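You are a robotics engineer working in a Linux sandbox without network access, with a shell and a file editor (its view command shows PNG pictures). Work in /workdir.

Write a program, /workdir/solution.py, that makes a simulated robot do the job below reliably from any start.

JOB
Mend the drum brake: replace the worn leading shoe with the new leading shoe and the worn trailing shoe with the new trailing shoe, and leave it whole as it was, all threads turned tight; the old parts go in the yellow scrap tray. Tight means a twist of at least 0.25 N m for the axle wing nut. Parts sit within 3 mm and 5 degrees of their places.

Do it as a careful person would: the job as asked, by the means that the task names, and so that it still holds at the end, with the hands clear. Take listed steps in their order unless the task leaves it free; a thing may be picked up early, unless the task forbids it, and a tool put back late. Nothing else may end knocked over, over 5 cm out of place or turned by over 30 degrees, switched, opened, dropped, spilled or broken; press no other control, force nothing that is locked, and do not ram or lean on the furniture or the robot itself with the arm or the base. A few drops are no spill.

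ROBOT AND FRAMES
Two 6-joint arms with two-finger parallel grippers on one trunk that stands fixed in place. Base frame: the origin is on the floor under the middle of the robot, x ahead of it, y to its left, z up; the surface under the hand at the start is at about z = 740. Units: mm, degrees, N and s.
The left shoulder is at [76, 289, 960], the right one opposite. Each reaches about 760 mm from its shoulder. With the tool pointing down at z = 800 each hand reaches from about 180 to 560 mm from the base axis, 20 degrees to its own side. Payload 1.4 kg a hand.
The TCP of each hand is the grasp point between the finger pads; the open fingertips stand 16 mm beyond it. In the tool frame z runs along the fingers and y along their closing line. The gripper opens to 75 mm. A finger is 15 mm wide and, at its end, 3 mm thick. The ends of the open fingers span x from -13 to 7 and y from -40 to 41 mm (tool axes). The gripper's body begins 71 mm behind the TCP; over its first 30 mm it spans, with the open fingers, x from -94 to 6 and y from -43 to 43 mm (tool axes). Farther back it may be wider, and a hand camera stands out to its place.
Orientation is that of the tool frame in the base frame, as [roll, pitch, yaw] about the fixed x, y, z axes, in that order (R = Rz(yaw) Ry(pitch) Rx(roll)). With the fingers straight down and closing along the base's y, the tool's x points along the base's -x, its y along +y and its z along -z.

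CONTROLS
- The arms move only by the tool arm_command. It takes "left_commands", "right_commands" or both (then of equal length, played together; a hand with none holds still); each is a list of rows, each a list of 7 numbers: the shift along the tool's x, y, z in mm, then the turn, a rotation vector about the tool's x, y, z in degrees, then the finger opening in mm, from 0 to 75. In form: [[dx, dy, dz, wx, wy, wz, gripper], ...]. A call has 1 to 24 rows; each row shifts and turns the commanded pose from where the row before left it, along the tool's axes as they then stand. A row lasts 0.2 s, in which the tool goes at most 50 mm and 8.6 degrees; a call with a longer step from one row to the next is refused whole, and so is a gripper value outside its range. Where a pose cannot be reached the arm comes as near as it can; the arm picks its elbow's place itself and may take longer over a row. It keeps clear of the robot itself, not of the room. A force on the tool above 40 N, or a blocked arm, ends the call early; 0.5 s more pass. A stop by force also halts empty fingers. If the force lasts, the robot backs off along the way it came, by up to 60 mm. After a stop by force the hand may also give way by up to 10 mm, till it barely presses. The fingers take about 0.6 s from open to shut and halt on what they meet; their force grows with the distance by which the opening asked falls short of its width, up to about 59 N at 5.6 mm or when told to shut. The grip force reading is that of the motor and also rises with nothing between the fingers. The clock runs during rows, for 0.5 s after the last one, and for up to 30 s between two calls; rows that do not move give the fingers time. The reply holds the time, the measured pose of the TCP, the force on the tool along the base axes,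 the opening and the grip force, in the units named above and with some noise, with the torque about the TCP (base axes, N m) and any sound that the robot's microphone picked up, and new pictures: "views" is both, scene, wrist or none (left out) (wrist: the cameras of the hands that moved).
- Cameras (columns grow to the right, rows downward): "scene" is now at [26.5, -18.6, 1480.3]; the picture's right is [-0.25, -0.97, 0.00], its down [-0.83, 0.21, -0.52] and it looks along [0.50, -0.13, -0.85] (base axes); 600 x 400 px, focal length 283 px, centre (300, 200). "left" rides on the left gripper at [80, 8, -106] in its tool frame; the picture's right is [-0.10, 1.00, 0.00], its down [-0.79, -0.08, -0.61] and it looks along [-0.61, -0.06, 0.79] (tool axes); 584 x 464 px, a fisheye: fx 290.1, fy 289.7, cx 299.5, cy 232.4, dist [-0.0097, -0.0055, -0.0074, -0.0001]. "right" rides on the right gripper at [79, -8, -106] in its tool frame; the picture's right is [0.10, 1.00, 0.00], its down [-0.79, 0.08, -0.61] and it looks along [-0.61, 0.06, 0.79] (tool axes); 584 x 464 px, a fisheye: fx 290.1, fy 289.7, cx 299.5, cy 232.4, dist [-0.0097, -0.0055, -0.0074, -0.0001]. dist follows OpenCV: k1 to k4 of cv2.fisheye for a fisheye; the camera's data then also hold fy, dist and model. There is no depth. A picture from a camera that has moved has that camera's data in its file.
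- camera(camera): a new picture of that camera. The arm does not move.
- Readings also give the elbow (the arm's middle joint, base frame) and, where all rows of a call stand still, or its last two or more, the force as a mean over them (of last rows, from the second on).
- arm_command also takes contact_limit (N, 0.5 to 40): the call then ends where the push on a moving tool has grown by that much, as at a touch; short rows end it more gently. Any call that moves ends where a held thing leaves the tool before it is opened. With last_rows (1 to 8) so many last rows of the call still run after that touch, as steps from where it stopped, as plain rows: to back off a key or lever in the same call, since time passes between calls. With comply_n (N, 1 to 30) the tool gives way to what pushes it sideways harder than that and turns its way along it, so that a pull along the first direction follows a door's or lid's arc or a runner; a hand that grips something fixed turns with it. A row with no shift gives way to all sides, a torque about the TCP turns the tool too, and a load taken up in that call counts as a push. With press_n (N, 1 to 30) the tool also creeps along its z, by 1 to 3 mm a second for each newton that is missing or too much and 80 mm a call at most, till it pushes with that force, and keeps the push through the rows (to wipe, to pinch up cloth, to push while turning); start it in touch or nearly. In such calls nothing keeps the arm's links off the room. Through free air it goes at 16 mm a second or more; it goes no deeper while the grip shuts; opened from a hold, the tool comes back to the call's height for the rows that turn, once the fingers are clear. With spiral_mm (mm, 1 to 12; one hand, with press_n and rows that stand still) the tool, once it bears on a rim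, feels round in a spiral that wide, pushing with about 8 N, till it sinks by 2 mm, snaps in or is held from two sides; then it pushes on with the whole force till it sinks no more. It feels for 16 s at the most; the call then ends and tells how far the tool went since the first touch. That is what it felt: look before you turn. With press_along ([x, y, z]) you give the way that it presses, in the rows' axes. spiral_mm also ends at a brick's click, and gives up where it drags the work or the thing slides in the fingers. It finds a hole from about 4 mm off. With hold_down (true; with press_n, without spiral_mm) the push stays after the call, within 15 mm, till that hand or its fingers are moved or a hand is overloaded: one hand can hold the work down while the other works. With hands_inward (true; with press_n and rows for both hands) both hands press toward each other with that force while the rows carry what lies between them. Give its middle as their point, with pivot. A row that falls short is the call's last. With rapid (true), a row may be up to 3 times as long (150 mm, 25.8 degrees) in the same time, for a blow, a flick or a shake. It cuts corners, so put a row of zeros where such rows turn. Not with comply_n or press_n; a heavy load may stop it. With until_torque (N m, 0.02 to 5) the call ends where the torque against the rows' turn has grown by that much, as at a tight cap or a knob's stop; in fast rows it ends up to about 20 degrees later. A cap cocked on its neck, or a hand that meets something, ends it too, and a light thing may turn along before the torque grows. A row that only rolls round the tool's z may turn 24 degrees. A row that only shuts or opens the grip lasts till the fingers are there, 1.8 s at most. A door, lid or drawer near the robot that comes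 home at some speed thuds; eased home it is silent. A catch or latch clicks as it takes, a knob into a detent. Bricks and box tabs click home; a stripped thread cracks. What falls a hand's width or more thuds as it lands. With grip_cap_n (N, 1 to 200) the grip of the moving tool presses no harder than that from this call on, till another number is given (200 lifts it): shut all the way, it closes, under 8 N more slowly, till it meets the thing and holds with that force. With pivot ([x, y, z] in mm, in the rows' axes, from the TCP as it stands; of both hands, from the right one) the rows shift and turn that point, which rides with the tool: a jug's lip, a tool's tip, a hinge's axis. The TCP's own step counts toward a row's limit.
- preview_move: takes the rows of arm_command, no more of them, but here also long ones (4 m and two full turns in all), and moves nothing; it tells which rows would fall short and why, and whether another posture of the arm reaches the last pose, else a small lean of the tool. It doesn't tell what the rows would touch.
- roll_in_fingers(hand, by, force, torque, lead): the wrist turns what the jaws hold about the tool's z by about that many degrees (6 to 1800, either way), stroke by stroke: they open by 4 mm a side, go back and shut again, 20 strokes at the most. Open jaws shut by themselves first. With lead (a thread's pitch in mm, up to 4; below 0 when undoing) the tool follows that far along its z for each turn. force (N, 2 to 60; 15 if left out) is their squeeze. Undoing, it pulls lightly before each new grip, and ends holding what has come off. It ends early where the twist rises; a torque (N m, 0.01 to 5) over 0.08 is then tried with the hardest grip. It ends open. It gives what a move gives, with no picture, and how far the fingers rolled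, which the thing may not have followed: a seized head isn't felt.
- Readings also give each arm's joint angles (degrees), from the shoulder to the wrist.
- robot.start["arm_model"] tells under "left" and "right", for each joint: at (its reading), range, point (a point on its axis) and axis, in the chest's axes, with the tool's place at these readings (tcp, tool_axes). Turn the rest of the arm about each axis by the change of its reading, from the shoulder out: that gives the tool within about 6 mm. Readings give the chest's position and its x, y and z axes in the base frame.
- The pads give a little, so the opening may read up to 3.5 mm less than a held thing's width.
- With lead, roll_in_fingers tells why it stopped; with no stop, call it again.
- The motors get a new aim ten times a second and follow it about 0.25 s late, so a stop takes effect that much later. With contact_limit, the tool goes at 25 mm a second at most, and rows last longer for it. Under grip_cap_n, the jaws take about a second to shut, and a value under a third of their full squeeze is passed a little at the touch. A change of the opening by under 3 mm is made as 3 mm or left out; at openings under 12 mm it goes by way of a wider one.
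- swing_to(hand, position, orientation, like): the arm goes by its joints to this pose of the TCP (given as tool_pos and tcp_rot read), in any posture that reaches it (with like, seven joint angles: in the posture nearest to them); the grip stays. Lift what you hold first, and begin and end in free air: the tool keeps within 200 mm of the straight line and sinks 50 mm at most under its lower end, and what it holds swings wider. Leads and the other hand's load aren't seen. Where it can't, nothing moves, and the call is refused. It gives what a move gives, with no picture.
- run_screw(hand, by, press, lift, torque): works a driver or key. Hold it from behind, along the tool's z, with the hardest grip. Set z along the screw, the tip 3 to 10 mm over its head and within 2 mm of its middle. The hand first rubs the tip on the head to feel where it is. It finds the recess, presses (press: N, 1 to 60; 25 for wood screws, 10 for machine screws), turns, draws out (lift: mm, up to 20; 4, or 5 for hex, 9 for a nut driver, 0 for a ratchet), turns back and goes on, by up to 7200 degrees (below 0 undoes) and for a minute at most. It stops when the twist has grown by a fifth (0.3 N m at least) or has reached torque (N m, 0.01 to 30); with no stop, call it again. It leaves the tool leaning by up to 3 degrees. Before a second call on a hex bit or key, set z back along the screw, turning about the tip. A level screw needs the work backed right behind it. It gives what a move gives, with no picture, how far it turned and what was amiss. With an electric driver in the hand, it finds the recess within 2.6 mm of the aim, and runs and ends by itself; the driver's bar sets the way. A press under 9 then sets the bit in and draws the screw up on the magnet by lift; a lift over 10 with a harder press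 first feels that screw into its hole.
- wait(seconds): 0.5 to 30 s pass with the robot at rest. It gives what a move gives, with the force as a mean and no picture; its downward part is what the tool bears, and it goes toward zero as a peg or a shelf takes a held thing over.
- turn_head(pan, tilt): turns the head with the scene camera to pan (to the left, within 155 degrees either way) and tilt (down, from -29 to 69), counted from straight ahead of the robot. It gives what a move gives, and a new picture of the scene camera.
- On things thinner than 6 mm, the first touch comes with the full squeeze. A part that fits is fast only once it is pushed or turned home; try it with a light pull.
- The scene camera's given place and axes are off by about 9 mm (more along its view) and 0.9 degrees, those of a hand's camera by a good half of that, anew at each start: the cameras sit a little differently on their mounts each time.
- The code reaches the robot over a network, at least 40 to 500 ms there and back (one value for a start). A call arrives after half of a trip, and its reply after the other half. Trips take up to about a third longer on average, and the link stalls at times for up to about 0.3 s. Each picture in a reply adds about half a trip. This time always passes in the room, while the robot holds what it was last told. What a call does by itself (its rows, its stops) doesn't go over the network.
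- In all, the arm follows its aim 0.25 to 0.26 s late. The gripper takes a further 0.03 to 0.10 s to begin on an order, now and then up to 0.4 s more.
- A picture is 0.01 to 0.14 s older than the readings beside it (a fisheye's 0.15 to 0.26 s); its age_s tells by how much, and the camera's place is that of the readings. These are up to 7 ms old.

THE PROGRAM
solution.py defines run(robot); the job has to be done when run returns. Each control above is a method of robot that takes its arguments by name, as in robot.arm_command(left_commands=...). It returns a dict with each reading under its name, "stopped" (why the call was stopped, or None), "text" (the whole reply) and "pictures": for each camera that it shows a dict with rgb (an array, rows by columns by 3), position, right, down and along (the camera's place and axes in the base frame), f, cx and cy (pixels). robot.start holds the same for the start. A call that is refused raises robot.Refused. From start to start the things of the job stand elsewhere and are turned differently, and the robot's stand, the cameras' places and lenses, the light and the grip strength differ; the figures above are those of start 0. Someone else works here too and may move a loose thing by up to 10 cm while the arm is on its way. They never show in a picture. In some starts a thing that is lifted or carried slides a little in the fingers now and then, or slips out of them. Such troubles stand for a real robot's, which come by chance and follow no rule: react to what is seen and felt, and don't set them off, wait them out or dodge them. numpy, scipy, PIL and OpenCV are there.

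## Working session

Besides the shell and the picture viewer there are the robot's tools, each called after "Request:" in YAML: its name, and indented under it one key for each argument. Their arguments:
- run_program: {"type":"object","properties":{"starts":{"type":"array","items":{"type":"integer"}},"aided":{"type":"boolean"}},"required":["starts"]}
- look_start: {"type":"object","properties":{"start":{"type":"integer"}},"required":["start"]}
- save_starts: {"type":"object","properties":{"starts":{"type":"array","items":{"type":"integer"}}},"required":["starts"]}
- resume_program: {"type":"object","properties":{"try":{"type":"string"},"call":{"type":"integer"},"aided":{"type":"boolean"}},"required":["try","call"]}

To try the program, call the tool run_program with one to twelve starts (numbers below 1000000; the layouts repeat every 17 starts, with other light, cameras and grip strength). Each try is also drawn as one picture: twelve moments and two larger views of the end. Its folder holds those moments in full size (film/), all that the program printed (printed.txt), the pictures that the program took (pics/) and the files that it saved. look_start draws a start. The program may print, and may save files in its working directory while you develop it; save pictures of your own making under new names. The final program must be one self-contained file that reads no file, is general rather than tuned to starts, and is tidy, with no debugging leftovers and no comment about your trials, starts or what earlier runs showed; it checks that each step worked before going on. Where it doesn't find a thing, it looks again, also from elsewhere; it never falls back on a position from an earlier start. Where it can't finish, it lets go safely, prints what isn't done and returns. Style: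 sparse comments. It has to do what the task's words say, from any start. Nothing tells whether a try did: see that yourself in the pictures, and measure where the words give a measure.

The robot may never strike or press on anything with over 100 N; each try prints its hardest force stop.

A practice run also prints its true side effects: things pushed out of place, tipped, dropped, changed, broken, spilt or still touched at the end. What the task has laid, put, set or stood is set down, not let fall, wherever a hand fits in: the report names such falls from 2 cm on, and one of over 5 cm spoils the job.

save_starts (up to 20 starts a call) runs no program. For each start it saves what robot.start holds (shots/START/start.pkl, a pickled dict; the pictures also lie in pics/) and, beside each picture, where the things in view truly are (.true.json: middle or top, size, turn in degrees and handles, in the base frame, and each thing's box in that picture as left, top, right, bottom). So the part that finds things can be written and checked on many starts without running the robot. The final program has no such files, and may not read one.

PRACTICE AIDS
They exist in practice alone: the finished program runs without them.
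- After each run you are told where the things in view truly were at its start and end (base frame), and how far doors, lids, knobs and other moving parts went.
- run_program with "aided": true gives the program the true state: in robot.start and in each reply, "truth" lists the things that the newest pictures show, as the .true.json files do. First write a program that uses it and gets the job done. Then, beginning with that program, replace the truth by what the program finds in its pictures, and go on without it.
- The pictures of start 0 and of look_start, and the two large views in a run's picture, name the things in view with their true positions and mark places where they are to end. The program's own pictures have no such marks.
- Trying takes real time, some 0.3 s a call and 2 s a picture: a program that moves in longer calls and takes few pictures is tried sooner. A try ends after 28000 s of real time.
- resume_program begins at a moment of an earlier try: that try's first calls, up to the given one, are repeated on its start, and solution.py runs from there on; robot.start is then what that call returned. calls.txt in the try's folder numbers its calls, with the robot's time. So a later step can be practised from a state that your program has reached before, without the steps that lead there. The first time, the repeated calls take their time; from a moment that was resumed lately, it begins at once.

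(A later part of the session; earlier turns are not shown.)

```bash
cd /workdir; cat src/p4_robot.py
```

```text
# ---------------------------------------------------------------- what is known of arms and things

class Belief:
    """Kalman filter over the arms' errors and the places of the things on the table."""

    def __init__(self):
        self.x, self.P = np.zeros(0), np.zeros((0, 0))

    def add(self, sigma):
        index = len(self.x) + np.arange(len(sigma))
        self.x = np.r_[self.x, np.zeros(len(sigma))]
        self.P = np.pad(self.P, (0, len(sigma)))
        self.loosen(index, sigma)
        return index

    def loosen(self, index, sigma):
        self.P[index, index] += np.square(sigma)

    def slope(self, predict, index):
        M, J = predict(), np.zeros((6, len(self.x)))
        for i in index:
            self.x[i] += 0.01
            J[:, i] = between(M, predict()) / 0.01
            self.x[i] -= 0.01
        return J

    def update(self, predict, J, fit):
        S = J @ self.P @ J.T
        gain = self.P @ J.T @ np.linalg.inv(S)
        for _ in range(4):
            self.x += gain @ between(predict(), fit.pose)
        self.P -= gain @ (S - np.linalg.inv(np.linalg.inv(S) + fit.info)) @ gain.T


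class Thing:
    """Lies on the table, or sits in a host, where it belongs within some play of its home."""

    rests = (np.eye(4),)  # the ways it can lie, the better ones first
    right = 1  # how many of them will do
    period = 360  # the turn after which it looks the same
    twin = None  # a pose in which it looks nearly the same
    play = ()  # across, in height, in tilt and in turn
    holds = ()  # the pinches that can move it
    topple = 30  # the most tilt from which it falls back into its right rest
    weight, squeeze = 0.0, 200
    slide = 6  # how far from the intended grasp it may be held

    def __init__(self, belief, name, shape, radius, height=0.0, **traits):
        self.belief, self.name, self.shape, self.radius = belief, name, shape, radius
        vars(self).update(traits)
        self.home = self.seat = pose([0, 0, height])
        self.index = belief.add(np.zeros(6))
        self.origin = self.host = self.spot = None
        self.stray, self.tried = False, []

    def put(self, T, across, height=0.5, tilt=0.2, turn=3.0):
        self.origin, self.host = T, None
        self.belief.x[self.index] = 0
        self.belief.P[self.index] = self.belief.P[:, self.index] = 0
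        self.belief.loosen(self.index, [across, across, height, tilt, tilt, turn])

    @property
    def pose(self):
        if self.host:
            return self.host.pose @ self.seat
        error = self.belief.x[self.index]
        return pose(self.origin[:3, 3] + error[:3], rot(*error[3:]) @ self.origin[:3, :3])

    @property
    def middle(self):
        return self.shape.middle(self.pose)

    @property
    def misfit(self):
        """How far it sits from its home, in units of its play."""
        return max(norm(off) / play for off, play in zip(np.split(between(self.home, self.seat), [2, 3, 5]), self.play))

    @property
    def seated(self):
        return bool(self.host) and self.misfit < 1


class Hand:
    def __init__(self, robot, side, belief):
        self.robot, self.side, self.belief = robot, side, belief
        self.sign = 1 if side == 'left' else -1
        self.base = np.array([60, 300 * self.sign, 0]) + robot.start['chest position']
        self.index = belief.add([0.8, 1.3, 1.5, 2.5, 2, 2.5, 3, 3, 3, 0.5, 0.5, 0.5])
        self.reading = None
        self.note(robot.start)
        self.grip = self.opening = 75
        self.aim, self.trim = self.angles, np.zeros(6)
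        self.load, self.held, self.in_hand = 0.0, None, None
        self.picture = Picture(robot.start['pictures'][side])
        self.mount = inv(self.reading) @ self.picture.place

    def note(self, reply):
        R = Rotation.from_euler('xyz', reply[self.side + '_tcp_rot'], degrees=True).as_matrix()
        T = pose(reply[self.side + '_tool_pos'], R)
        if self.reading is not None:
            way = between(self.reading, T)
            far = norm(way[:3]) + 2 * norm(way[3:])
            self.belief.loosen(self.index[6:], np.sqrt(0.1 + far / 100) * np.array([1, 1, 1, 0.2, 0.2, 0.2]))
        self.reading = T
        self.angles = arm_angles(self.base, T)[0]
        self.width = reply[self.side + '_gripper_width']
        self.twist = reply[self.side + '_moment'][2]
        return reply

    def true_pose(self, angles):
        e = self.belief.x[self.index]
        return shifted(arm_pose(self.base, angles + e[:6]), e[6:9]) @ pose(R=rot(*e[9:]))

    @property
    def pose(self):
        return self.true_pose(self.angles) @ inv(arm_pose(self.base, self.angles)) @ self.reading

    def reading_for(self, T):
        guess = T
        for _ in range(4):
            angles = arm_angles(self.base, guess)[0]
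            guess = T @ inv(self.true_pose(angles)) @ arm_pose(self.base, angles)
        return guess

    def slack(self, T):
        return arm_slack(self.base, self.reading_for(T))

    def eased(self, T, margin=5):
        """T, leant toward the shoulder just enough to be within reach."""
        axis = np.r_[polar(1, bearing(T[:3, 3] - self.base) - 90), 0]
        for tilt in range(45):
            leant = turned(T, rot(*axis * tilt), T[:3, 3])
            if self.slack(leant) >= margin:
                return leant
        return T

    def angles_for(self, T):
        return arm_angles(self.base, self.reading_for(T))[0]

    def viewpoint(self, point, distance):
        """A pose from which the camera sees a point clear of the fingers."""
        ray = apply(self.mount, [0, *polar(distance, 110)])
        views = [tool(point, bearing(point - self.base), lean) @ pose(-ray) for lean in range(6, 40, 2)]
        return max(views, key=lambda T: min(self.slack(T), 5))

    def drive(self, aims, **options):
        """Command joint angles in turn; tells whether a stop on torque came first."""
        poses = [arm_pose(self.base, self.aim)]
        for q in aims:
            poses += stages(poses[-1], arm_pose(self.base, q), *((140, 25) if options.get('rapid') else (45, 8.2)))
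        rows = [[*map(float, between(A, B)), float(self.grip)] for A, B in zip(poses, poses[1:])]
        self.aim = aims[-1]
        for i in range(0, len(rows), 24):
            reply = self.note(self.robot.arm_command(**{self.side + '_commands': rows[i:i + 24]}, **options))
            why = reply['stopped']
            if why or any('out of reach' in key for key in reply):
                self.aim, self.trim = self.angles, np.zeros(6)
                if why and not ('until_torque' in options and 'torque' in why):
                    raise Mishap(why)
                return bool(why)
        return False

    def follow(self, path, step=30.0, turn=7.5, push=(0, 0, 0), **options):
        """Go through true poses in straight legs, aiming ahead by what friction, load and push take."""
        poses = [self.pose]
        for goal in path:
            poses += stages(poses[-1], goal, step, turn)
        qs = np.array([self.angles] + [self.angles_for(T) for T in poses[1:]])
        force = np.add(push, [0, 0, self.load])
        aims = [q + self.trim + arm_yield(self.base, q, force, np.zeros(3)) for q in qs[1:]]
        lead = np.clip(25 * np.diff(qs, axis=0), -0.7 * DRAG, 0.7 * DRAG)
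        quiver = aims[-1] + np.outer([1, -1, 0], [0.02, 0, 0, 0, 0, 0])
        return self.drive([*(aims + lead), *quiver], **options)

    def go(self, *path, within=None, leeway=20, **options):
        self.follow(path, **options)
        for _ in range(6 if within else 0):
            if norm(between(self.pose, path[-1]) * [1, 1, 0.5, 0.5, 0.5, 0.5]) < within:
                break
            trim = self.trim + 0.35 * (self.angles_for(path[-1]) - self.angles)
            shift = between(arm_pose(self.base, self.angles), arm_pose(self.base, self.angles + trim))[:3]
            self.trim = trim / max(1, abs(trim).max() / 3, norm(shift) / 12)
            self.follow(path[-1:], **options)
        if norm(between(self.pose, path[-1])[:3]) > leeway:
            self.trim = np.zeros(6)
            raise Blocked('the %s hand is held up' % self.side)

    def travel(self, goal):
        """Rise above everything on the table, and cross to a goal or to the place over it."""
        level, here = TABLE + 139 + (0.55 * self.held.radius if self.held else 0), self.pose
        top, over = (raised(T, max(0, level - apply(T, hand_points(0))[:, 2].min())) for T in (here, goal))
        ends = self.eased(top), self.eased(over)
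        line = stages(*ends, 40, 7.5)
        joints = np.linspace(*map(self.angles_for, ends), len(line) + 1)[1:]
        way = stages(here, top, 30, 7.5) + [pose(T[:3, 3], self.true_pose(q)[:3, :3]) for T, q in zip(line, joints)]
        self.aim, self.trim = self.aim - self.trim, np.zeros(6)
        self.go(*[self.eased(T) for T in way], step=45, leeway=40)
        drift = self.angles + arm_yield(self.base, self.angles, [0, 0, self.load], np.zeros(3)) - self.aim
        self.aim = self.aim + drift - 0.8 * np.clip(drift, -DRAG, DRAG)

    def withdraw(self):
        self.travel(tool([320, 335 * self.sign, 1010], 0, 10))

    def set_grip(self, opening, force=None):
        self.grip = opening
        self.drive([self.aim], **({} if force is None else {'grip_cap_n': force}))
        return self.width

    def snap(self, pause=0.5):
        self.note(self.robot.wait(seconds=pause))
        self.picture = Picture(self.robot.camera(camera=self.side)['pictures'][self.side])
        return self.picture

    def calibrate(self, pics):
        """Find how the camera sits on its mount from the outline of the open fingers."""
        shape, prior = finger_shape(self.width), inv(self.mount)
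        shape.solids = []
        P, _, _, n = pics[0].edges(shape, prior)
        axis = np.arange(-13, 13.1, 1.3)
        shifts = np.stack(np.meshgrid(axis, axis, axis), -1).reshape(-1, 1, 3)
        uv = pics[0].project(apply(prior, P + shifts))
        score = 0
        for pic in pics:
            light = cv2.GaussianBlur(pic.channels[..., 0], (0, 0), 1.2)
            score = score + np.clip(pic.sample(light, uv - n) - pic.sample(light, uv + n), -2, 8).sum(1)
        fit = Fit(pics, shape, prior @ pose(shifts[score.argmax(), 0]), prior, np.diag([16, 16, 16, 0.05, 0.05, 0.05]),
                  reaches=(3, 3, 2, 2))
        self.mount = inv(fit.pose)
        return fit.support

    @property
    def camera(self):
        return self.pose @ self.mount

    def blockers(self, *things):
        """What may hide things from the camera: the fingers, what they hold, and the things given."""
        others = [(finger_shape(self.width), inv(self.mount))]
        others += [(self.held.shape, inv(self.mount) @ self.in_hand)] if self.held else []
        return others + [(thing.shape, inv(self.camera) @ thing.pose) for thing in things]

    def locate(self, thing, hiding=(), shape=None):
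        """Fit a resting thing near its expected place in the last picture, and learn from it."""
        def predict():
            return inv(self.camera) @ thing.pose

        pic, shape, others = self.picture, shape or thing.shape, self.blockers(*hiding)
        prior, J = predict(), self.belief.slope(predict, np.r_[self.index, thing.index])
        spread = J @ self.belief.P @ J.T
        radius = np.clip(2 * np.sqrt(np.trace(spread[:3, :3])) * pic.f[0] / norm(prior[:3, 3]), 8, 60)
        count = min(int(np.sqrt(spread[5, 5]) / 2), 4)
        tries = variants(prior, range(-4 * count, 4 * count + 1, 4), (0.94, 0.97, 1, 1.03, 1.06) if radius > 20 else (1,))
        fit = best_fit(pic, shape, prior, spread, others, radius, tries)
        if fit.support < 0.75:
            freer = best_fit(pic, shape, prior, spread + np.diag([36, 36, 36, 0, 0, 0]), others, radius + 8, tries)
            if freer.support > max(fit.support + 0.06, SURE):
                self.belief.loosen(self.index[6:9], [6, 6, 6])
                fit = freer
        note(fit)
        if fit.support > SURE:
            self.belief.update(predict, J, fit)
        return fit.support > SURE

    def inspect(self, others=()):
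        """Fit the held thing in the last picture; tells whether it is still there."""
        pic, eye, shape, others = self.picture, inv(self.mount), self.held.shape, self.blockers()[:1] + list(others)
        prior = eye @ self.in_hand
        fit = best_fit(pic, shape, prior, np.diag([4, 4, 4, 25, 25, 25]), others, 10, [prior])
        if fit.support < 0.65:
            swung = [eye @ turned(self.in_hand, rot(y=a), [0, 0, 10]) for a in range(-40, 41, 4)]
            slid = best_fit(pic, shape, prior, np.diag([64, 64, 64, 400, 400, 400]), others, 24, swung)
            fit = slid if slid.support > max(fit.support + 0.1, 0.55) else fit
        if fit.support > 0.45:
            self.in_hand = self.mount @ fit.pose
        return fit.support > 0.45
```

```bash
cd /workdir; sed -n 1,380p src/p5_task.py
```

```text
# ---------------------------------------------------------------- the job

TIGHT = 0.45  # N m


class Job:
    def __init__(self, robot):
        self.robot, self.belief = robot, Belief()
        self.left, self.right = self.hands = [Hand(robot, side, self.belief) for side in ('left', 'right')]
        self.near = self.active = self.left
        self.blocked, self.doubts = None, []

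        thing = partial(Thing, self.belief)

        def shoe(side, new):
            name = '%s %s shoe' % ('new' if new else 'worn', 'trailing' if side > 0 else 'leading')
            flat = pose([0, -26 * side, 8.8])
            rests = [flat, pose([0, 0, -1], rot(x=90 * side)), pose([0, 0, 51.8], rot(x=-90 * side)), flat @ pose(R=rot(y=180))]
            holds = []
            for rim in (pose([*polar(47.9, a * side), 0], rot(z=(a - 90) * side)) for a in (90, 65, 115, 42, 138)):
                for face in (0, 180):
                    holds += pinches(rim @ pose(R=rot(y=face)) @ pose([0, 0, 10]), 7.3, range(-50, 51, 5))
                holds += pinches(rim @ pose(R=rot(x=90)), 17.3, range(0, 360, 10))
            return thing(name, shoe_shape(side, new), 48, SHOE_Z, play=(1.3, 1.5, 2.5, 1.3), weight=0.8,
                         rests=rests, right=1 if new else 4, holds=holds, twin=pose(R=rot(z=4 * side) @ rot(y=180)))

        around = range(0, 360, 5)
        self.brake = thing('brake', None, 105)
        self.tray = thing('tray', tray_shape(), 125, period=180)
        self.board = thing('board', board_shape(), 210, period=90)
        self.nut = thing('nut', nut_shape(), 28, NUT_Z + THREAD, play=(2.5, 4, 9, 180), weight=0.4, slide=4,
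                         twin=pose([0, 0, 13.8], rot(x=180)),
                         rests=[pose(), *[pose([10, 0, 9.6], rot(y=-90) @ rot(z=90 + a)) for a in (0, -16, 16)],
                                pose([10, 0, 15.8], rot(y=-125) @ rot(z=90)), pose([0, 0, 24.3], rot(x=180))],
                         holds=pinches(pose([0, 0, 18], rot(z=90)), 46.5, around) + pinches(pose([0, 0, 7]), 17.7, around, 3)
                         + pinches(pose([0, 0, 7], rot(x=90)), 13, (-20, 0, 20, 160, 180, 200), 3))
        self.nut.seat = pose([0, 0, NUT_Z])
        self.drum = thing('drum', drum_shape(), 64, DRUM_Z, play=(2, 1.8, 2.5, 180), weight=4.7, period=20,
                          holds=[hold for a in (0, 60, 120) for hold in pinches(pose([0, 0, 52], rot(z=a)), 53.5, range(-30, 41, 10))])
        self.spring = thing('spring', spring_shape(), 38, SPRING_Z, play=(1.8, 1.8, 4.5, 4), squeeze=30, slide=3.5,
                            rests=[pose([0, 0, 6.6], rot(y=13)), pose([0, 0, 1.7], rot(x=180))], topple=70, twin=pose(R=rot(x=180)),
                            holds=pinches(pose([HOLE[0], 0, -4]), 63.8, around) + pinches(pose(), 45, around, 4)
                            + [hold for a in (-45, 0, 45) for hold in pinches(pose([*polar(21.5, a), 0], rot(z=a + 90)), 3, range(0, 360, 20), 4)])
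        self.worn, self.new = ({side: shoe(side, new) for side in (-1, 1)} for new in (False, True))
        self.shoes = [*self.worn.values(), *self.new.values()]
        self.parts = [self.drum, self.spring, self.nut, *self.shoes]
        for part in (self.nut, self.drum, self.spring, *self.worn.values()):
            part.host = self.brake
        self.dress()

    def steps(self):
        steps = [('find the things', self.survey), ('take off the nut', self.remove_nut),
                 ('take off the drum', self.remove_drum), ('take out the spring', self.remove_spring)]
        for side in (-1, 1):
            steps += [('scrap the ' + self.worn[side].name, partial(self.scrap_shoe, side)),
                      ('fit the ' + self.new[side].name, partial(self.fit_shoe, side))]
        return steps + [('refit the spring', self.fit_spring), ('refit the drum', self.fit_drum),
                        ('put on the nut', self.fit_nut), ('tighten the nut', self.tighten),
                        ('take the hands away', self.clear)]

    def attempt(self, step):
        why = None
        for _ in range(20):
            try:
                if why:
                    self.recover(self.active)
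                return step()
            except Mishap as mishap:
                why = mishap
                note('MISHAP', why)
        raise Trouble(why)

    def recover(self, hand):
        """Empty the hand, look for a part that it has lost, and see that nothing in the brake has shifted."""
        part = hand.held
        hand.snap(1.5)
        on_axle = part not in self.shoes and 6 < hand.width < 11.5
        if part and hand.width > 2 and not on_axle:
            hand.inspect()
            self.park(hand)
        elif part:
            part.put(hand.pose @ hand.in_hand, 30)
            hand.held, hand.load = None, 0.0
            hand.set_grip(hand.width + 12)
            if norm((part.pose - self.brake.pose)[:2, 3]) < 40:
                hand.travel(hand.viewpoint(apply(self.brake.pose, part.home[:3, 3]), 220))
                self.settle(hand, part)
            else:
                self.find(hand, part)
        else:
            hand.set_grip(hand.opening)
        for part in self.parts:
            if part.host and not self.on_brake(self.drum):
                hand.travel(hand.viewpoint(part.middle, 200))
                self.settle(hand, part)

    def let_go(self):
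        """Set down whatever is still held, and take the hands away."""
        hand = self.active
        for _ in range(3):
            with suppress(Trouble, Mishap, self.robot.Refused):
                if hand.held:
                    self.park(hand)
        with suppress(Mishap, self.robot.Refused):
            hand.held, hand.load = None, 0.0
            hand.set_grip(hand.opening)
            self.clear()

    def clear(self):
        for hand in self.hands:
            if hand.pose[2, 3] < 975 or hand.sign * hand.pose[1, 3] < 305:
                hand.withdraw()

    # ------------------------------------------------------------ looking

    def dress(self):
        """Give the brake the looks of what is mounted on it."""
        parts = [self.drum] if self.drum.host else [part for part in (self.spring, *self.shoes) if part.host]
        self.bare = base_shape() if self.drum.host else plate_shape()
        self.brake.shape = Shape(self.bare, *[part.shape.moved(part.seat) for part in parts])

    def axle(self, hand):
        shape = Shape()
        shape.cylinder((0, 0), 4, 50, AXLE_TOP)
        return [(shape, inv(hand.camera) @ self.brake.pose)]

    def on_brake(self, part):
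        return norm((part.middle - self.brake.pose[:3, 3])[:2]) < 75 + part.radius / 2

    def litter(self):
        return [part for part in self.parts if part.stray and self.on_brake(part)]

    def check_hold(self, hand):
        hand.snap()
        if hand.held and not hand.inspect(self.axle(hand)):
            raise Mishap('the %s is not seen in the fingers' % hand.held.name)

    def see(self, hand, thing):
        """Learn from the last picture; tells whether the thing is about where it was expected."""
        litter, mounted = self.litter(), [part for part in self.parts if part.host]
        hiding = litter + [self.nut] * (self.nut in mounted)
        if thing is self.brake or thing in mounted:
            return hand.locate(self.brake, hiding) or hand.locate(self.brake, litter + mounted, self.bare)
        if thing in litter:
            self.see(hand, self.brake)
            return hand.locate(thing, [self.brake])
        return hand.locate(thing, hiding)

    def look(self, hand, thing):
        self.check_hold(hand)
        return self.see(hand, thing)

    def measure(self, hand, part, sigma, turns=(0,)):
        """A part's pose in the brake, from the last picture, or None."""
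        M = inv(hand.camera) @ self.brake.pose
        prior, others = M @ part.seat, hand.blockers(*self.litter()) + self.axle(hand)
        fit = best_fit(hand.picture, part.shape, prior, np.diag(np.square(sigma)), others, 8, variants(prior, turns))
        return inv(M) @ fit.pose if fit.support > 0.5 else None

    def settle(self, hand, part):
        """See how a part has come to rest in the brake, or else where it has gone."""
        part.host, part.seat, part.stray = self.brake, part.home, False
        self.dress()
        if not self.look(hand, self.brake):
            self.find(hand, self.brake)
        turns = range(-90, 90, 6) if part is self.nut else range(-12, 13, 3)
        seat = self.measure(hand, part, [2, 2, 4, 5, 5, max(turns)], turns)
        note('seat', seat)
        if seat is not None:
            sight = (inv(self.brake.pose) @ hand.camera - seat)[:3, 3]
            part.seat = shifted(seat, sight / sight[2] * np.clip((part.home - seat)[2, 3], 0, 3 * (part is not self.nut)))
        if seat is None or part.misfit > (3 if len(part.tried) < 2 else 1):
            part.put(part.pose, 30)
        elif part.seated and part is not self.nut:
            part.seat = pose([*part.seat[:2, 3], part.home[2, 3]], rot(z=yaw_of(seat)))
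        self.dress()
        if not part.host:
            self.find(hand, part)

    def grounded(self, hand, part, T):
        """A pose moved along the line of sight onto what lies under it; None where it cannot be."""
        sight, steps = hand.camera[:3, 3] - part.shape.middle(T), np.linspace(-0.12, 0.12, 49)
        free = np.array([self.gap(part, apply(T, part.shape.points) + d * sight) > -0.7 for d in steps])
        return shifted(T, min(steps[1:][free[1:] & ~free[:-1]], key=abs, default=0) * sight) if free.any() else None

    def seek(self, hand, thing, areas, guesses=()):
        """Take a picture; the poses at which it may show a thing, and not one of its likes."""
        fresh = thing.origin is None
        half, step = (60, 12) if thing is self.brake else (thing.period / 2, 20)
        turns = np.arange(step / 2 - half, half, step) + (yaw_of(thing.pose) if thing not in self.parts else 0)
        found = search(hand.snap(), hand.camera, thing, areas, turns, thing.rests[:1 if fresh else None], hand.blockers(),
                       thing in self.parts and not fresh, guesses)
        if thing not in self.parts:
            return found
        for shoe in self.shoes if thing in self.shoes else ():
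            if shoe is not thing and (shoe.host or shoe.origin is not None):
                found = [T for T in found if norm(d := thing.shape.middle(T) - shoe.middle) > 24 or d[2] > 12]
        found = [self.grounded(hand, thing, T) for T in found if not fresh or tilt_of(T) < 30]
        return [T for T in found if T is not None]

    def confirm(self, hand, thing, T):
        """Check a find, that of a part from close by, and learn from it."""
        if thing not in self.parts:
            thing.put(pose([*T[:2, 3], TABLE], rot(z=yaw_of(T))), 10)
            hand.belief.loosen(hand.index[6:9], [3, 3, 3])
            return self.see(hand, thing)
        middle = thing.shape.middle(T)
        views = [hand.viewpoint(middle, 150 + 1.5 * thing.radius + more) for more in (0, 30, 60, 90)]
        for view in [view for view in views if self.fits(hand, thing, raised(view, -12))][:1]:
            hand.travel(view)
            hand.go(view, step=15)
            for T in self.seek(hand, thing, [(np.r_[middle[:2], thing.shape.bottom(T)], 15)], [T])[:1]:
                thing.put(T, 10, 1.5 if thing.shape.bottom(T) < TABLE + 11 else 6, 4, 4)
                hand.belief.loosen(hand.index[6:9], [3, 3, 5])
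                thing.stray = True
                return self.see(hand, thing)
        return False

    def find(self, hand, thing, around=None):
        """Search for a thing from one viewpoint after another."""
        thing = thing.host or thing
        last = thing.pose if around is None else around
        centre, axle = np.r_[thing.shape.middle(last)[:2], TABLE], self.brake.pose[:3, 3]
        for shift in ((0, 0), (-80, 0), (0, 100), (0, -100), (80, 0), (-80, 150), (-80, -150)):
            point = centre + [*shift, 0]
            view = hand.viewpoint(point + [0, 0, 40 * (thing is self.brake)], 290)
            if hand.slack(view) < 0 or norm((point - hand.base)[:2]) < 230 or point[1] < min(centre[1], self.right.base[1]):
                continue
            hand.travel(view)
            levels = (45, 100) if around is None and thing in self.parts and norm(point - axle) < 140 else ()
            found = self.seek(hand, thing, [(point, 150)] + [(axle + [0, 0, z], 50) for z in levels])
            if any(self.confirm(hand, thing, T) for T in found[:2]):
                return
        thing.put(last, 30)
        if not (thing in self.worn.values() and self.in_tray(thing)):
            raise Trouble('the %s was not found' % thing.name)
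        self.doubts.append('the %s was left over the tray but is not seen in it' % thing.name)

    def survey(self):
        self.clear()
        missing = [(self.brake, range(-75, 76, 15)), (self.tray, range(-90, 90, 10)), (self.board, range(-40, 50, 10))]
        for pan, tilt in ((0, 60), (20, 55), (-20, 55)):
            pic = Picture(self.robot.turn_head(pan=pan, tilt=tilt)['pictures']['scene'])
            for thing, turns in missing:
                for T in search(pic, pic.place, thing, [(np.array([480, 0, TABLE]), 480)], turns, thing.rests)[:1]:
                    thing.put(pose([*T[:2, 3], TABLE], rot(z=yaw_of(T))), 10, turn=2)
            missing = [(thing, turns) for thing, turns in missing if thing.origin is None]
            if not missing:
                break
        else:
            raise Trouble('the %s was not found' % missing[0][0].name)
        self.near = min(self.hands, key=lambda hand: norm(self.brake.pose[:3, 3] - hand.base))
        for hand, thing in ((self.right, self.tray), (self.left, self.board)):
            pictures = [self.use(hand).picture]
            for target in (self.brake, thing):
                hand.travel(hand.viewpoint(apply(target.pose, [0, 0, 40]) - [60 * (target is self.board), 0, 0], 300))
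                pictures.append(hand.snap())
                hand.calibrate(pictures)
                if not hand.locate(target) and target is not self.board:
                    self.find(hand, target)
        for side, shoe in self.new.items():
            self.find(self.left, shoe, shifted(self.board.pose, [-90, -30 - 26 * side, 0]))
            shoe.spot = shoe.pose @ pose([0, 10 * side, 0]) @ inv(shoe.rests[0])
        for part in (self.drum, self.spring, self.nut):
            self.allot(self.near, part)

    def tray_spot(self, side):
        flip = 180 * (abs(self.azimuth(self.right, self.tray)) > 110)
        return self.tray.pose @ pose([0, 0, 4], rot(z=flip)) @ pose([0, 40 * side, 0])

    def room(self, hand, part, places):
        """How much space is left for a part, and for the hand at it, at these places on the table."""
        reach = norm(places - hand.base[:2])
        way = (places - hand.base[:2]) / reach[:, None]
        gaps = [reach - 230, 490 - reach, places[:, 0] - 30 * way[:, 0] - DECK[0, 0], places[:, 0] - 138 * way[:, 0] - DECK[1, 0]]
        if self.blocked is not None:
            gaps.append(norm(places - self.blocked[:2]) - 40)
        for thing, half in ((self.brake, (75, 80)), (self.tray, (80, 100)), (self.board, (150, 150))):
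            local = apply(inv(thing.pose), np.c_[places, np.full(len(places), TABLE)])[:, :2]
            gaps.append(norm(np.maximum(abs(local) - half, 0)) - part.radius - 10)
        for other in self.parts:
            if other is not part and (other.spot is not None or not other.host):
                at = other.spot[:2, 3] if other.host else other.middle[:2]
                for back in (0, 60, 120) if other is self.drum else (0,):
                    gaps.append(norm(places - way * back - at) - other.radius - part.radius - 10)
        return np.min(gaps, 0)

    def free_spots(self, hand, part):
        """Empty places on the table that face away from the shoulder, the best first."""
        grid = np.array(list(product(np.arange(205 + part.radius, 460, 10), hand.sign * np.arange(-130, 301, 10))))
        room, turn = self.room(hand, part, grid), -self.azimuth(hand, self.brake) * (part is self.drum)
        order = np.argsort(norm(grid - self.brake.pose[:2, 3]) / 100 - np.minimum(room, 25) + 15 * (hand.sign * grid[:, 1] < -60))
        return (pose([*grid[i], TABLE], rot(z=turn + bearing(grid[i] - hand.base[:2]))) for i in order if room[i] > 0)

    def allot(self, hand, part):
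        """Give a part a new spot if it has none, or if something has come to lie there."""
        if part.spot is None or part not in self.shoes and self.room(hand, part, part.spot[None, :2, 3]) < -10:
            part.spot = next(self.free_spots(hand, part), None)
        if part.spot is None:
            raise Trouble('there is no room for the ' + part.name)

    # ------------------------------------------------------------ handling

    def use(self, hand):
        if hand is not self.active:
            self.clear()
        self.active = hand
        return hand

    def azimuth(self, hand, thing):
        """The yaw, in a thing's own frame, at which the hand faces it."""
        return wrap(bearing(thing.pose[:3, 3] - hand.base) - yaw_of(thing.pose))

    def choose(self, hand, grasp, *places):
        """The least leaning form of a grasp with which the hand reaches all these poses of a part."""
        for lean in range(20, 46, 2):
            if min(hand.slack(T @ grasp(lean)) for T in places) > 7:
                return grasp(lean)
        raise Trouble('a place is out of reach')

    def gap(self, part, P):
        """How near some points come to the table and to the things other than a part."""
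        things = [self.brake, self.tray, self.board] + [other for other in self.parts if not other.host and other.origin is not None]
        return min(P[:, 2].min() - TABLE, *(thing.shape.distance(apply(inv(thing.pose), P)) for thing in things if thing is not part))

    def fits(self, hand, part, T, opening=None, margin=0):
        """Whether the open hand can take a pose at a part, at most brushing what lies under the fingers."""
        P = apply(raised(T, 3 + margin), hand_points(opening or hand.grip))
        return P[:, 2].min() > TABLE + margin and arm_slack(hand.base, T) > -9 and hand.slack(T) > 3 and self.gap(part, P) > margin

    def promising(self, hand, part, grasp, opening, margin):
        """Whether a grasp fits, and is not like one that has failed; the first gets a second chance."""
        T = part.pose @ grasp
        untried = all(norm(between(T, old) * [1, 1, 1, 0.4, 0.4, 0.4]) > 8 for old in part.tried[1:])
        return untried and self.fits(hand, part, T, opening, margin)

    def approach(self, hand, thing, goal, height):
        """Come down to some height over a goal that moves with a thing, watching that thing."""
        def descend(up):
            hand.go(*[hand.eased(T) for T in stages(hand.pose, raised(goal(), up), 20, 7.5)], within=2)

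        if hand.slack(goal()) < 0:
            raise Trouble('the %s is out of reach' % thing.name)
        hand.travel(goal())
        if not hand.held and hand.grip != hand.opening:
            hand.set_grip(hand.opening)
        if tilt_of(goal()) < 146 and thing in self.parts:
            descend(75)
        for count in range(4):
            if not self.look(hand, thing):
                self.find(hand, thing)
                raise Mishap('the %s was not where it had been' % thing.name)
            if count and norm(between(hand.pose, raised(goal(), height))[:3]) < 5:
                return
            descend(height)

    def pick(self, hand, part, grasp, opening, width, lift):
        if not part.host and not self.promising(hand, part, grasp, opening, 3 * part.stray):
            self.rearrange(hand, part)
        self.take(hand, part, grasp, opening, width, lift)

    def take(self, hand, part, grasp, opening, width, lift):
        hand.opening = opening
        part.tried.append(part.pose @ grasp)
        self.approach(hand, part, lambda: part.pose @ grasp, 22)
        goal = part.pose @ grasp
        hand.go(shifted(goal, 9 * unit([0, 0, 1] - goal[2, 1] * goal[:3, 1])), within=1, step=4)
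        hand.go(goal, step=1.5)
        if abs(hand.set_grip(0, part.squeeze) - width) > 2.5:
            hand.set_grip(opening)
            self.find(hand, part)
            raise Mishap('the grip on the %s is wrong' % part.name)
        self.lift(hand, part, lift)

    def check_grasp(self, hand, grasp):
        part, tip = hand.held, pose([0, 0, 12])
        slide = between(grasp @ tip, inv(hand.in_hand) @ tip)
        note('slide', slide)
        if norm(slide[:3]) > part.slide or norm(slide[3:]) > 12:
            raise Mishap('the %s has slid in the fingers' % part.name)
```

```bash
cd /workdir; sed -n 381,740p src/p5_task.py
```

```text
    def lift(self, hand, part, height):
        hand.held, hand.in_hand, hand.load = part, inv(hand.pose) @ part.pose, part.weight
        part.put(part.pose, 10)
        part.stray = False
        self.dress()
        hand.go(raised(hand.pose, height), step=2 + height / 30)
        self.check_hold(hand)
        part.tried.clear()

    def release(self, hand, opening, away=(0, 0, 25)):
        hand.held, hand.load = None, 0.0
        hand.go(hand.pose)
        hand.set_grip(opening)
        hand.go(hand.eased(shifted(hand.pose, away)), step=4)

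    def lay(self, hand, place):
        """Set the held part down, and see how it lies."""
        part = hand.held
        tilt = min(tilt_of(place @ inv(rest)) for rest in part.rests)
        hand.go(*[hand.eased(T, 2) for T in stages(hand.pose, raised(place @ inv(hand.in_hand), 20), 20, 7.5)], within=3)
        hand.snap()
        hand.inspect()
        hand.go(raised(place @ inv(hand.in_hand), -4), step=2, leeway=26)
        part.put(place, 4, 1, 2, 4)
        self.release(hand, hand.opening, *[-45 * hand.pose[:3, 2]] * int(tilt > 12))
        if tilt > 12 or not self.look(hand, part):
            self.find(hand, part)

    def placings(self, hand, part, grip, spot, T):
        """The turns about a spot at which a grip, a grasp with its opening, can hold a part in some attitude."""
        grasp, opening = grip
        if apply(spot @ T @ grasp, hand_points(opening))[:, 2].min() > spot[2, 3] - 3:
            for turn in sorted(range(-180, 180, 15), key=lambda a: abs(wrap(a, 180 if part is self.nut else 360))):
                place = spot @ pose(R=rot(z=turn)) @ T
                if self.fits(hand, part, place @ grasp, opening):
                    yield place

    def ways_down(self, hand, part, grips, spots, most):
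        """Grips and places from which the part falls into a right rest, the most level first."""
        for spot, tilt, rest, grip in product(spots, range(0, most + 1, 4), part.rests[:part.right], grips):
            T = pose(R=rot(*tilt * unit(np.cross((rest @ grip[0])[:3, 2], [0, 0, -1])))) @ rest
            if tilt:
                T = shifted(T, [*-part.shape.middle(T)[:2], 22 * (tilt > 45) - part.shape.bottom(T)])
            yield from ((grip, place) for place in self.placings(hand, part, grip, spot, T))

    def grips_on(self, part, place, floor):
        """The pinches on a part that lies at a place, as deep as the surface under it lets them go."""
        grips, floor = [], max(floor, part.shape.bottom(place))
        for grasp, width in part.holds:
            T, opening = place @ grasp, min(width + 13, 75)
            up = max(0, floor - 2 - apply(T, hand_points(opening))[:, 2].min())
            if up < 7 and abs(T[2, 1]) < 0.6:
                grips.append(((inv(place) @ raised(T, up), opening), width))
        return sorted(grips, key=lambda grip: (place @ grip[0][0])[2, 2])

    def spots(self, hand, part):
        self.allot(hand, part)
        return [part.spot, *islice(self.free_spots(hand, part), 0, 60, 8)]

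    def plan(self, hand, part, grips, margin=0):
        """Grips and places that leave the part lying right, or else so that a second move can, or else in any rest."""
        spots, others = self.spots(hand, part), []
        yield from self.ways_down(hand, part, grips, spots, part.topple - margin)
        for rest in part.rests[part.right:]:
            onward = [grip for grip, _ in self.grips_on(part, rest, 0)
                      if next(self.ways_down(hand, part, [grip], spots, part.topple - 4), None)]
            stops = []
            for spot, grip in product(spots[1:] + spots[:1], grips):
                for place in self.placings(hand, part, grip, spot, rest):
                    stops.append((grip, place))
                    if any(self.fits(hand, part, raised(place @ grasp, -1), opening + 4) for grasp, opening in onward):
                        yield grip, place
            others += random.sample(stops, len(stops))
        yield from others

    def park(self, hand):
        """Lay the held part aside, at worst just as it hangs in the fingers."""
        part, grip, hanging = hand.held, (inv(hand.in_hand), hand.opening), tool([0, 0, 0], 0, 10) @ hand.in_hand
        hanging = shifted(hanging, [*-part.shape.middle(hanging)[:2], max(17, -part.shape.bottom(hanging))])
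        try:
            for place in chain((place for _, place in self.plan(hand, part, [grip])),
                               *[self.placings(hand, part, grip, spot, hanging) for spot in self.spots(hand, part)]):
                note('place', round(tilt_of(place)), part.shape.middle(place), round(180 - tilt_of(place @ grip[0])), round(heading(place @ grip[0])))
                hand.travel(place @ grip[0])
                return self.lay(hand, place)
            raise Blocked('the %s cannot be laid down' % part.name)
        except Blocked:
            self.blocked, part.spot = part.spot[:3, 3], None
            raise

    def rearrange(self, hand, part):
        """Take a stray part however it can be reached, so that it is laid down anew."""
        grips = self.grips_on(part, part.pose, TABLE)
        for margin in (6, 3, 0, -1.5):
            good = [grip for grip, _ in grips if self.promising(hand, part, *grip, margin)]
            for chosen, _ in self.plan(hand, part, good, 4) if good else ():
                note('stray', len(good), margin, round(tilt_of(part.pose)), round(180 - tilt_of(part.pose @ chosen[0])), round(heading(part.pose @ chosen[0])), chosen[1], 'to', round(tilt_of(_)))
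                self.take(hand, part, *chosen, next(width for grip, width in grips if grip is chosen), 28)
                raise Mishap('the %s did not lie right' % part.name)
        self.find(hand, part)
        raise Mishap('the %s cannot be picked up' % part.name)

    def put_aside(self, hand, part):
        if hand.held:
            self.park(hand)
        if part.stray and self.room(hand, part, part.middle[None, :2]) < -15:
            self.rearrange(hand, part)

    def insert(self, hand, grasp, home, point, entry, sink, push):
        """Feel the held part into its home; at a point of it, it meets its mate some way above that."""
        def aim(height, offset=(0, 0)):
            return self.brake.pose @ shifted(home, [*offset, height]) @ inv(hand.in_hand)

        def sunk():
            T = inv(self.brake.pose @ home) @ hand.pose @ hand.in_hand
            note('height', apply(T, point) - point, tilt_of(T))
            return apply(T, point)[2] - point[2] < entry - sink and tilt_of(T) < 12

        down = (0, 0, -push)
        self.check_grasp(hand, grasp)
        self.approach(hand, self.brake, lambda: aim(0), entry + 14)
        self.check_grasp(hand, grasp)
        hand.go(aim(entry + 4), within=1, step=3)
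        self.look(hand, self.brake)
        hand.go(aim(entry + 2.5), within=0.8, step=3)
        hand.go(aim(entry - 1.5), step=0.7)
        hand.go(aim(entry - 1.5), push=down)
        for k in np.arange(105).reshape(5, -1):
            if sunk():
                break
            hand.go(*[aim(entry - 1.5, offset) for offset in polar(1.5 + k / 16, 52 * k)], push=down)
        if sunk():
            hand.go(aim(0), step=2.5)
            hand.load = 0.0
            hand.go(aim(0), push=down)
            self.look(hand, self.brake)
        if not sunk():
            hand.load = hand.held.weight
            raise Mishap('the %s does not go in' % hand.held.name)

    def leave(self, hand, opening):
        """Let go of the held part in the brake, and see that it is seated."""
        part = hand.held
        self.release(hand, opening)
        self.settle(hand, part)
        if not part.seated:
            raise Mishap('the %s is not seated' % part.name)

    # ------------------------------------------------------------ the nut

    def nut_grasp(self, yaw, lean):
        return pinch([0, 0, 5], yaw, lean, 4.6)

    def read_nut(self, hand):
        """Measure the turn and the height of the nut on its axle."""
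        if not self.look(hand, self.brake):
            raise Mishap('the brake has moved')
        T = self.measure(hand, self.nut, [0.4, 0.4, 2, 1, 1, 90], range(-90, 90, 6))
        if T is None:
            raise Mishap('the nut is not seen')
        self.nut.seat = pose([0, 0, T[2, 3]], rot(z=yaw_of(T)))

    def face_nut(self, hand):
        """Bring the open fingers down round the nut; returns the lean that the strokes need."""
        centre = self.brake.pose @ pose([0, 0, NUT_Z + THREAD], rot(z=self.azimuth(hand, self.brake)))
        grasp = self.choose(hand, partial(self.nut_grasp, 0), *[centre @ pose(R=rot(z=a)) for a in (-50, 50)])
        hand.opening = 70
        self.approach(hand, self.brake, lambda: pose(self.nut.pose[:3, 3], centre[:3, :3]) @ grasp, 25)
        self.read_nut(hand)
        return 180 - tilt_of(grasp)

    def arc(self, hand, lean, end):
        """Poses of the hand round the nut, from its present heading to another."""
        yaws = np.linspace(heading(hand.pose), end, 2 + int(abs(heading(hand.pose) - end) / 14))[1:]
        return [hand.eased(pose(self.nut.pose[:3, 3]) @ self.nut_grasp(yaw, lean), 3) for yaw in yaws]

    def grip_nut(self, hand, lean, least):
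        """Take the nut by its hub or by the tips of its wings, at the first heading from the least on."""
        wing = yaw_of(self.nut.pose)
        start = least + (wing - least) % 90
        by_hub = abs(wrap(start - wing, 180)) < 45
        hand.go(*self.arc(hand, lean, start), step=4, turn=16, within=2.2, rapid=True)
        if abs(hand.set_grip(0, 200) - (17.7 if by_hub else 46.5)) > 3:
            raise Mishap('the grip on the nut is wrong')
        return by_hub

    def turn_nut(self, hand, lean, end, **options):
        before = heading(hand.pose)
        stopped = hand.follow(self.arc(hand, lean, end), **options)
        turn = heading(hand.pose) - before
        self.nut.seat = self.nut.seat @ pose([0, 0, turn * PITCH / 360], rot(z=turn))
        note('turn', round(before), round(turn), hand.width, hand.twist, stopped, self.nut.seat[2, 3])
        return stopped

    def unscrew(self, hand):
        lean, middle = self.face_nut(hand), bearing(self.brake.pose[:3, 3] - hand.base)
        for count in range(45):
            by_hub = self.grip_nut(hand, lean, middle - 55)
            self.turn_nut(hand, lean, middle + 46)
            if by_hub and self.nut.seat[2, 3] > NUT_Z + THREAD - 0.7:
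                low = hand.pose
                hand.go(hand.eased(raised(low, 12), 2), step=2)
                rise = (hand.pose - low)[2, 3]
                note('pull', rise)
                if rise > 4:
                    self.nut.seat, hand.opening = raised(self.nut.seat, rise), 45
                    return self.lift(hand, self.nut, 12)
                hand.go(low, step=3)
            hand.set_grip(70)
            if count < 2 or count % 3 == 1:
                self.read_nut(hand)
        raise Trouble('the nut does not come off')

    def remove_nut(self):
        hand = self.use(self.near)
        if self.nut.host:
            self.unscrew(hand)
        self.put_aside(hand, self.nut)

    def fit_nut(self):
        hand, nut = self.use(self.near), self.nut
        if nut.seated:
            return
        yaw = 180 * (abs(self.azimuth(hand, nut)) > 90)
        nut.home = pose([0, 0, NUT_Z + THREAD], rot(z=self.azimuth(hand, self.brake) + 30 - yaw))
        grasp = self.choose(hand, partial(self.nut_grasp, yaw), self.brake.pose @ raised(nut.home, 25))
        self.pick(hand, nut, grasp, 45, 17.7, 20)
        self.insert(hand, grasp, nut.home @ pose([*polar(0.8, yaw), 0]), [0, 0, 0], 9.3, 3.5, 2.5)
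        self.leave(hand, 70)

    def wring(self, hand, lean, limit, twist):
        """Turn on in small steps; tells whether the twist was reached with the grip intact."""
        width = hand.width
        for _ in range(20):
            if heading(hand.pose) < limit:
                break
            self.turn_nut(hand, lean, heading(hand.pose) - 6, turn=2)
            if hand.width < width - 2:
                break
            if hand.twist > twist:
                return True
        return False

    def tighten(self):
        """Under load the hub slips until the edges of the fingers meet the wings, so no stroke is short."""
        hand, idle = self.use(self.near), [0.1]
        lean, middle = self.face_nut(hand), bearing(self.brake.pose[:3, 3] - hand.base)
        for count in range(45):
            self.grip_nut(hand, lean, middle - 20)
            met = self.turn_nut(hand, lean, min(middle - 46, heading(hand.pose) - 50), turn=5, until_torque=0.2)
            idle.append(hand.twist)
            tight = met and self.wring(hand, lean, middle - 68, np.median(idle) + TIGHT)
            hand.set_grip(70)
            if met or count % 3 == 2 or self.nut.seat[2, 3] < NUT_Z + 1.2:
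                self.read_nut(hand)
            if tight and self.nut.seat[2, 3] < NUT_Z + 2:
                return
            if tight:
                raise Trouble('the nut is stuck above its seat')
        raise Trouble('the nut does not come tight')

    # ------------------------------------------------------------ the drum

    def pick_drum(self, hand):
        yaw = self.azimuth(hand, self.brake)
        grasp = self.choose(hand, lambda lean: pinch([0, 0, 43], yaw, lean, 4.6), self.brake.pose @ raised(self.drum.home, 85))
        self.pick(hand, self.drum, grasp, 75, 53.5, 85 if self.drum.host else 20)
        return grasp

    def remove_drum(self):
        hand = self.use(self.near)
        if self.drum.host:
            self.pick_drum(hand)
        self.put_aside(hand, self.drum)

    def fit_drum(self):
        if not self.drum.seated:
            self.remove_drum()
            self.fit_spring()
            hand = self.use(self.near)
            self.insert(hand, self.pick_drum(hand), self.drum.home, [0, 0, 11], 68, 4, 3)
            self.leave(hand, 75)

    # ------------------------------------------------------------ the spring

    def remove_spring(self):
        hand = self.use(self.near)
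        if self.spring.host:
            grasp = self.choose(hand, lambda lean: pinch([0, 0, -4.2], 0, lean, 1), raised(self.spring.pose, 25))
            self.pick(hand, self.spring, grasp, 56, 45, 22)
        self.put_aside(hand, self.spring)

    def fit_spring(self):
        for side in self.new:
            self.fit_shoe(side)
        hand, spring = self.use(self.near), self.spring
        if spring.seated:
            return
        if spring.host:
            self.remove_spring()
        grasp = self.choose(hand, lambda lean: pinch([HOLE[0], 0, -2.8], 0, lean, 4), self.brake.pose @ raised(spring.home, 25))
        self.pick(hand, spring, grasp, 75, 63.8, 20)
        self.insert(hand, grasp, shifted(spring.home, [-1.6, 0, 0]), [HOLE[0], 0, 0], 9.4, 2.4, 1.5)
        self.leave(hand, 69)

    # ------------------------------------------------------------ the shoes

    def pick_shoe(self, hand, shoe, side):
        yaw = 0.7 * self.azimuth(hand, self.brake)
        grasp = self.choose(hand, lambda lean: pinch([*polar(47.9, yaw + 90 * side), 1.5], yaw, lean, 5.5),
                            self.brake.pose @ raised(shoe.home, 28))
        self.pick(hand, shoe, grasp, 21, 7.3, 28)
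        return grasp

    def in_tray(self, shoe):
        return not shoe.host and (abs(apply(inv(self.tray.pose), shoe.middle)[:2]) < (55, 75)).all()

    def scrap_shoe(self, side):
        hand, shoe = self.use(self.right), self.worn[side]

        def place():
            return self.tray_spot(side) @ shoe.rests[0]

        shoe.spot = self.tray_spot(side)
        if not self.in_tray(shoe):
            self.check_grasp(hand, self.pick_shoe(hand, shoe, side))
            self.approach(hand, self.tray, lambda: place() @ inv(hand.in_hand), 70)
            self.lay(hand, place())
        if not self.in_tray(shoe):
            raise Mishap('the %s is not in the tray' % shoe.name)

    def fit_shoe(self, side):
        shoe, eye = self.new[side], np.r_[EYE * [1, side], 0]
        if not shoe.seated:
            self.remove_spring()
            hand = self.use(self.left)
            self.insert(hand, self.pick_shoe(hand, shoe, side), turned(shoe.home, rot(z=-2 * side), eye), eye, 19, 3.5, 2.5)
            hand.go(self.brake.pose @ turned(shoe.home, rot(z=1.5 * side), eye) @ inv(hand.in_hand), turn=0.6)
            self.leave(hand, 21)


def run(robot):
    job = Job(robot)
    steps = job.steps()
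    for i, (_, step) in enumerate(steps):
        try:
            job.attempt(step)
        except (Trouble, robot.Refused) as why:
            job.let_go()
            print('Stopped: %s. Not done: %s.' % (why, '; '.join(name for name, _ in steps[i:])))
            return
    print('; '.join(['Both shoes are changed, and the nut is tight', *job.doubts]) + '.')
```

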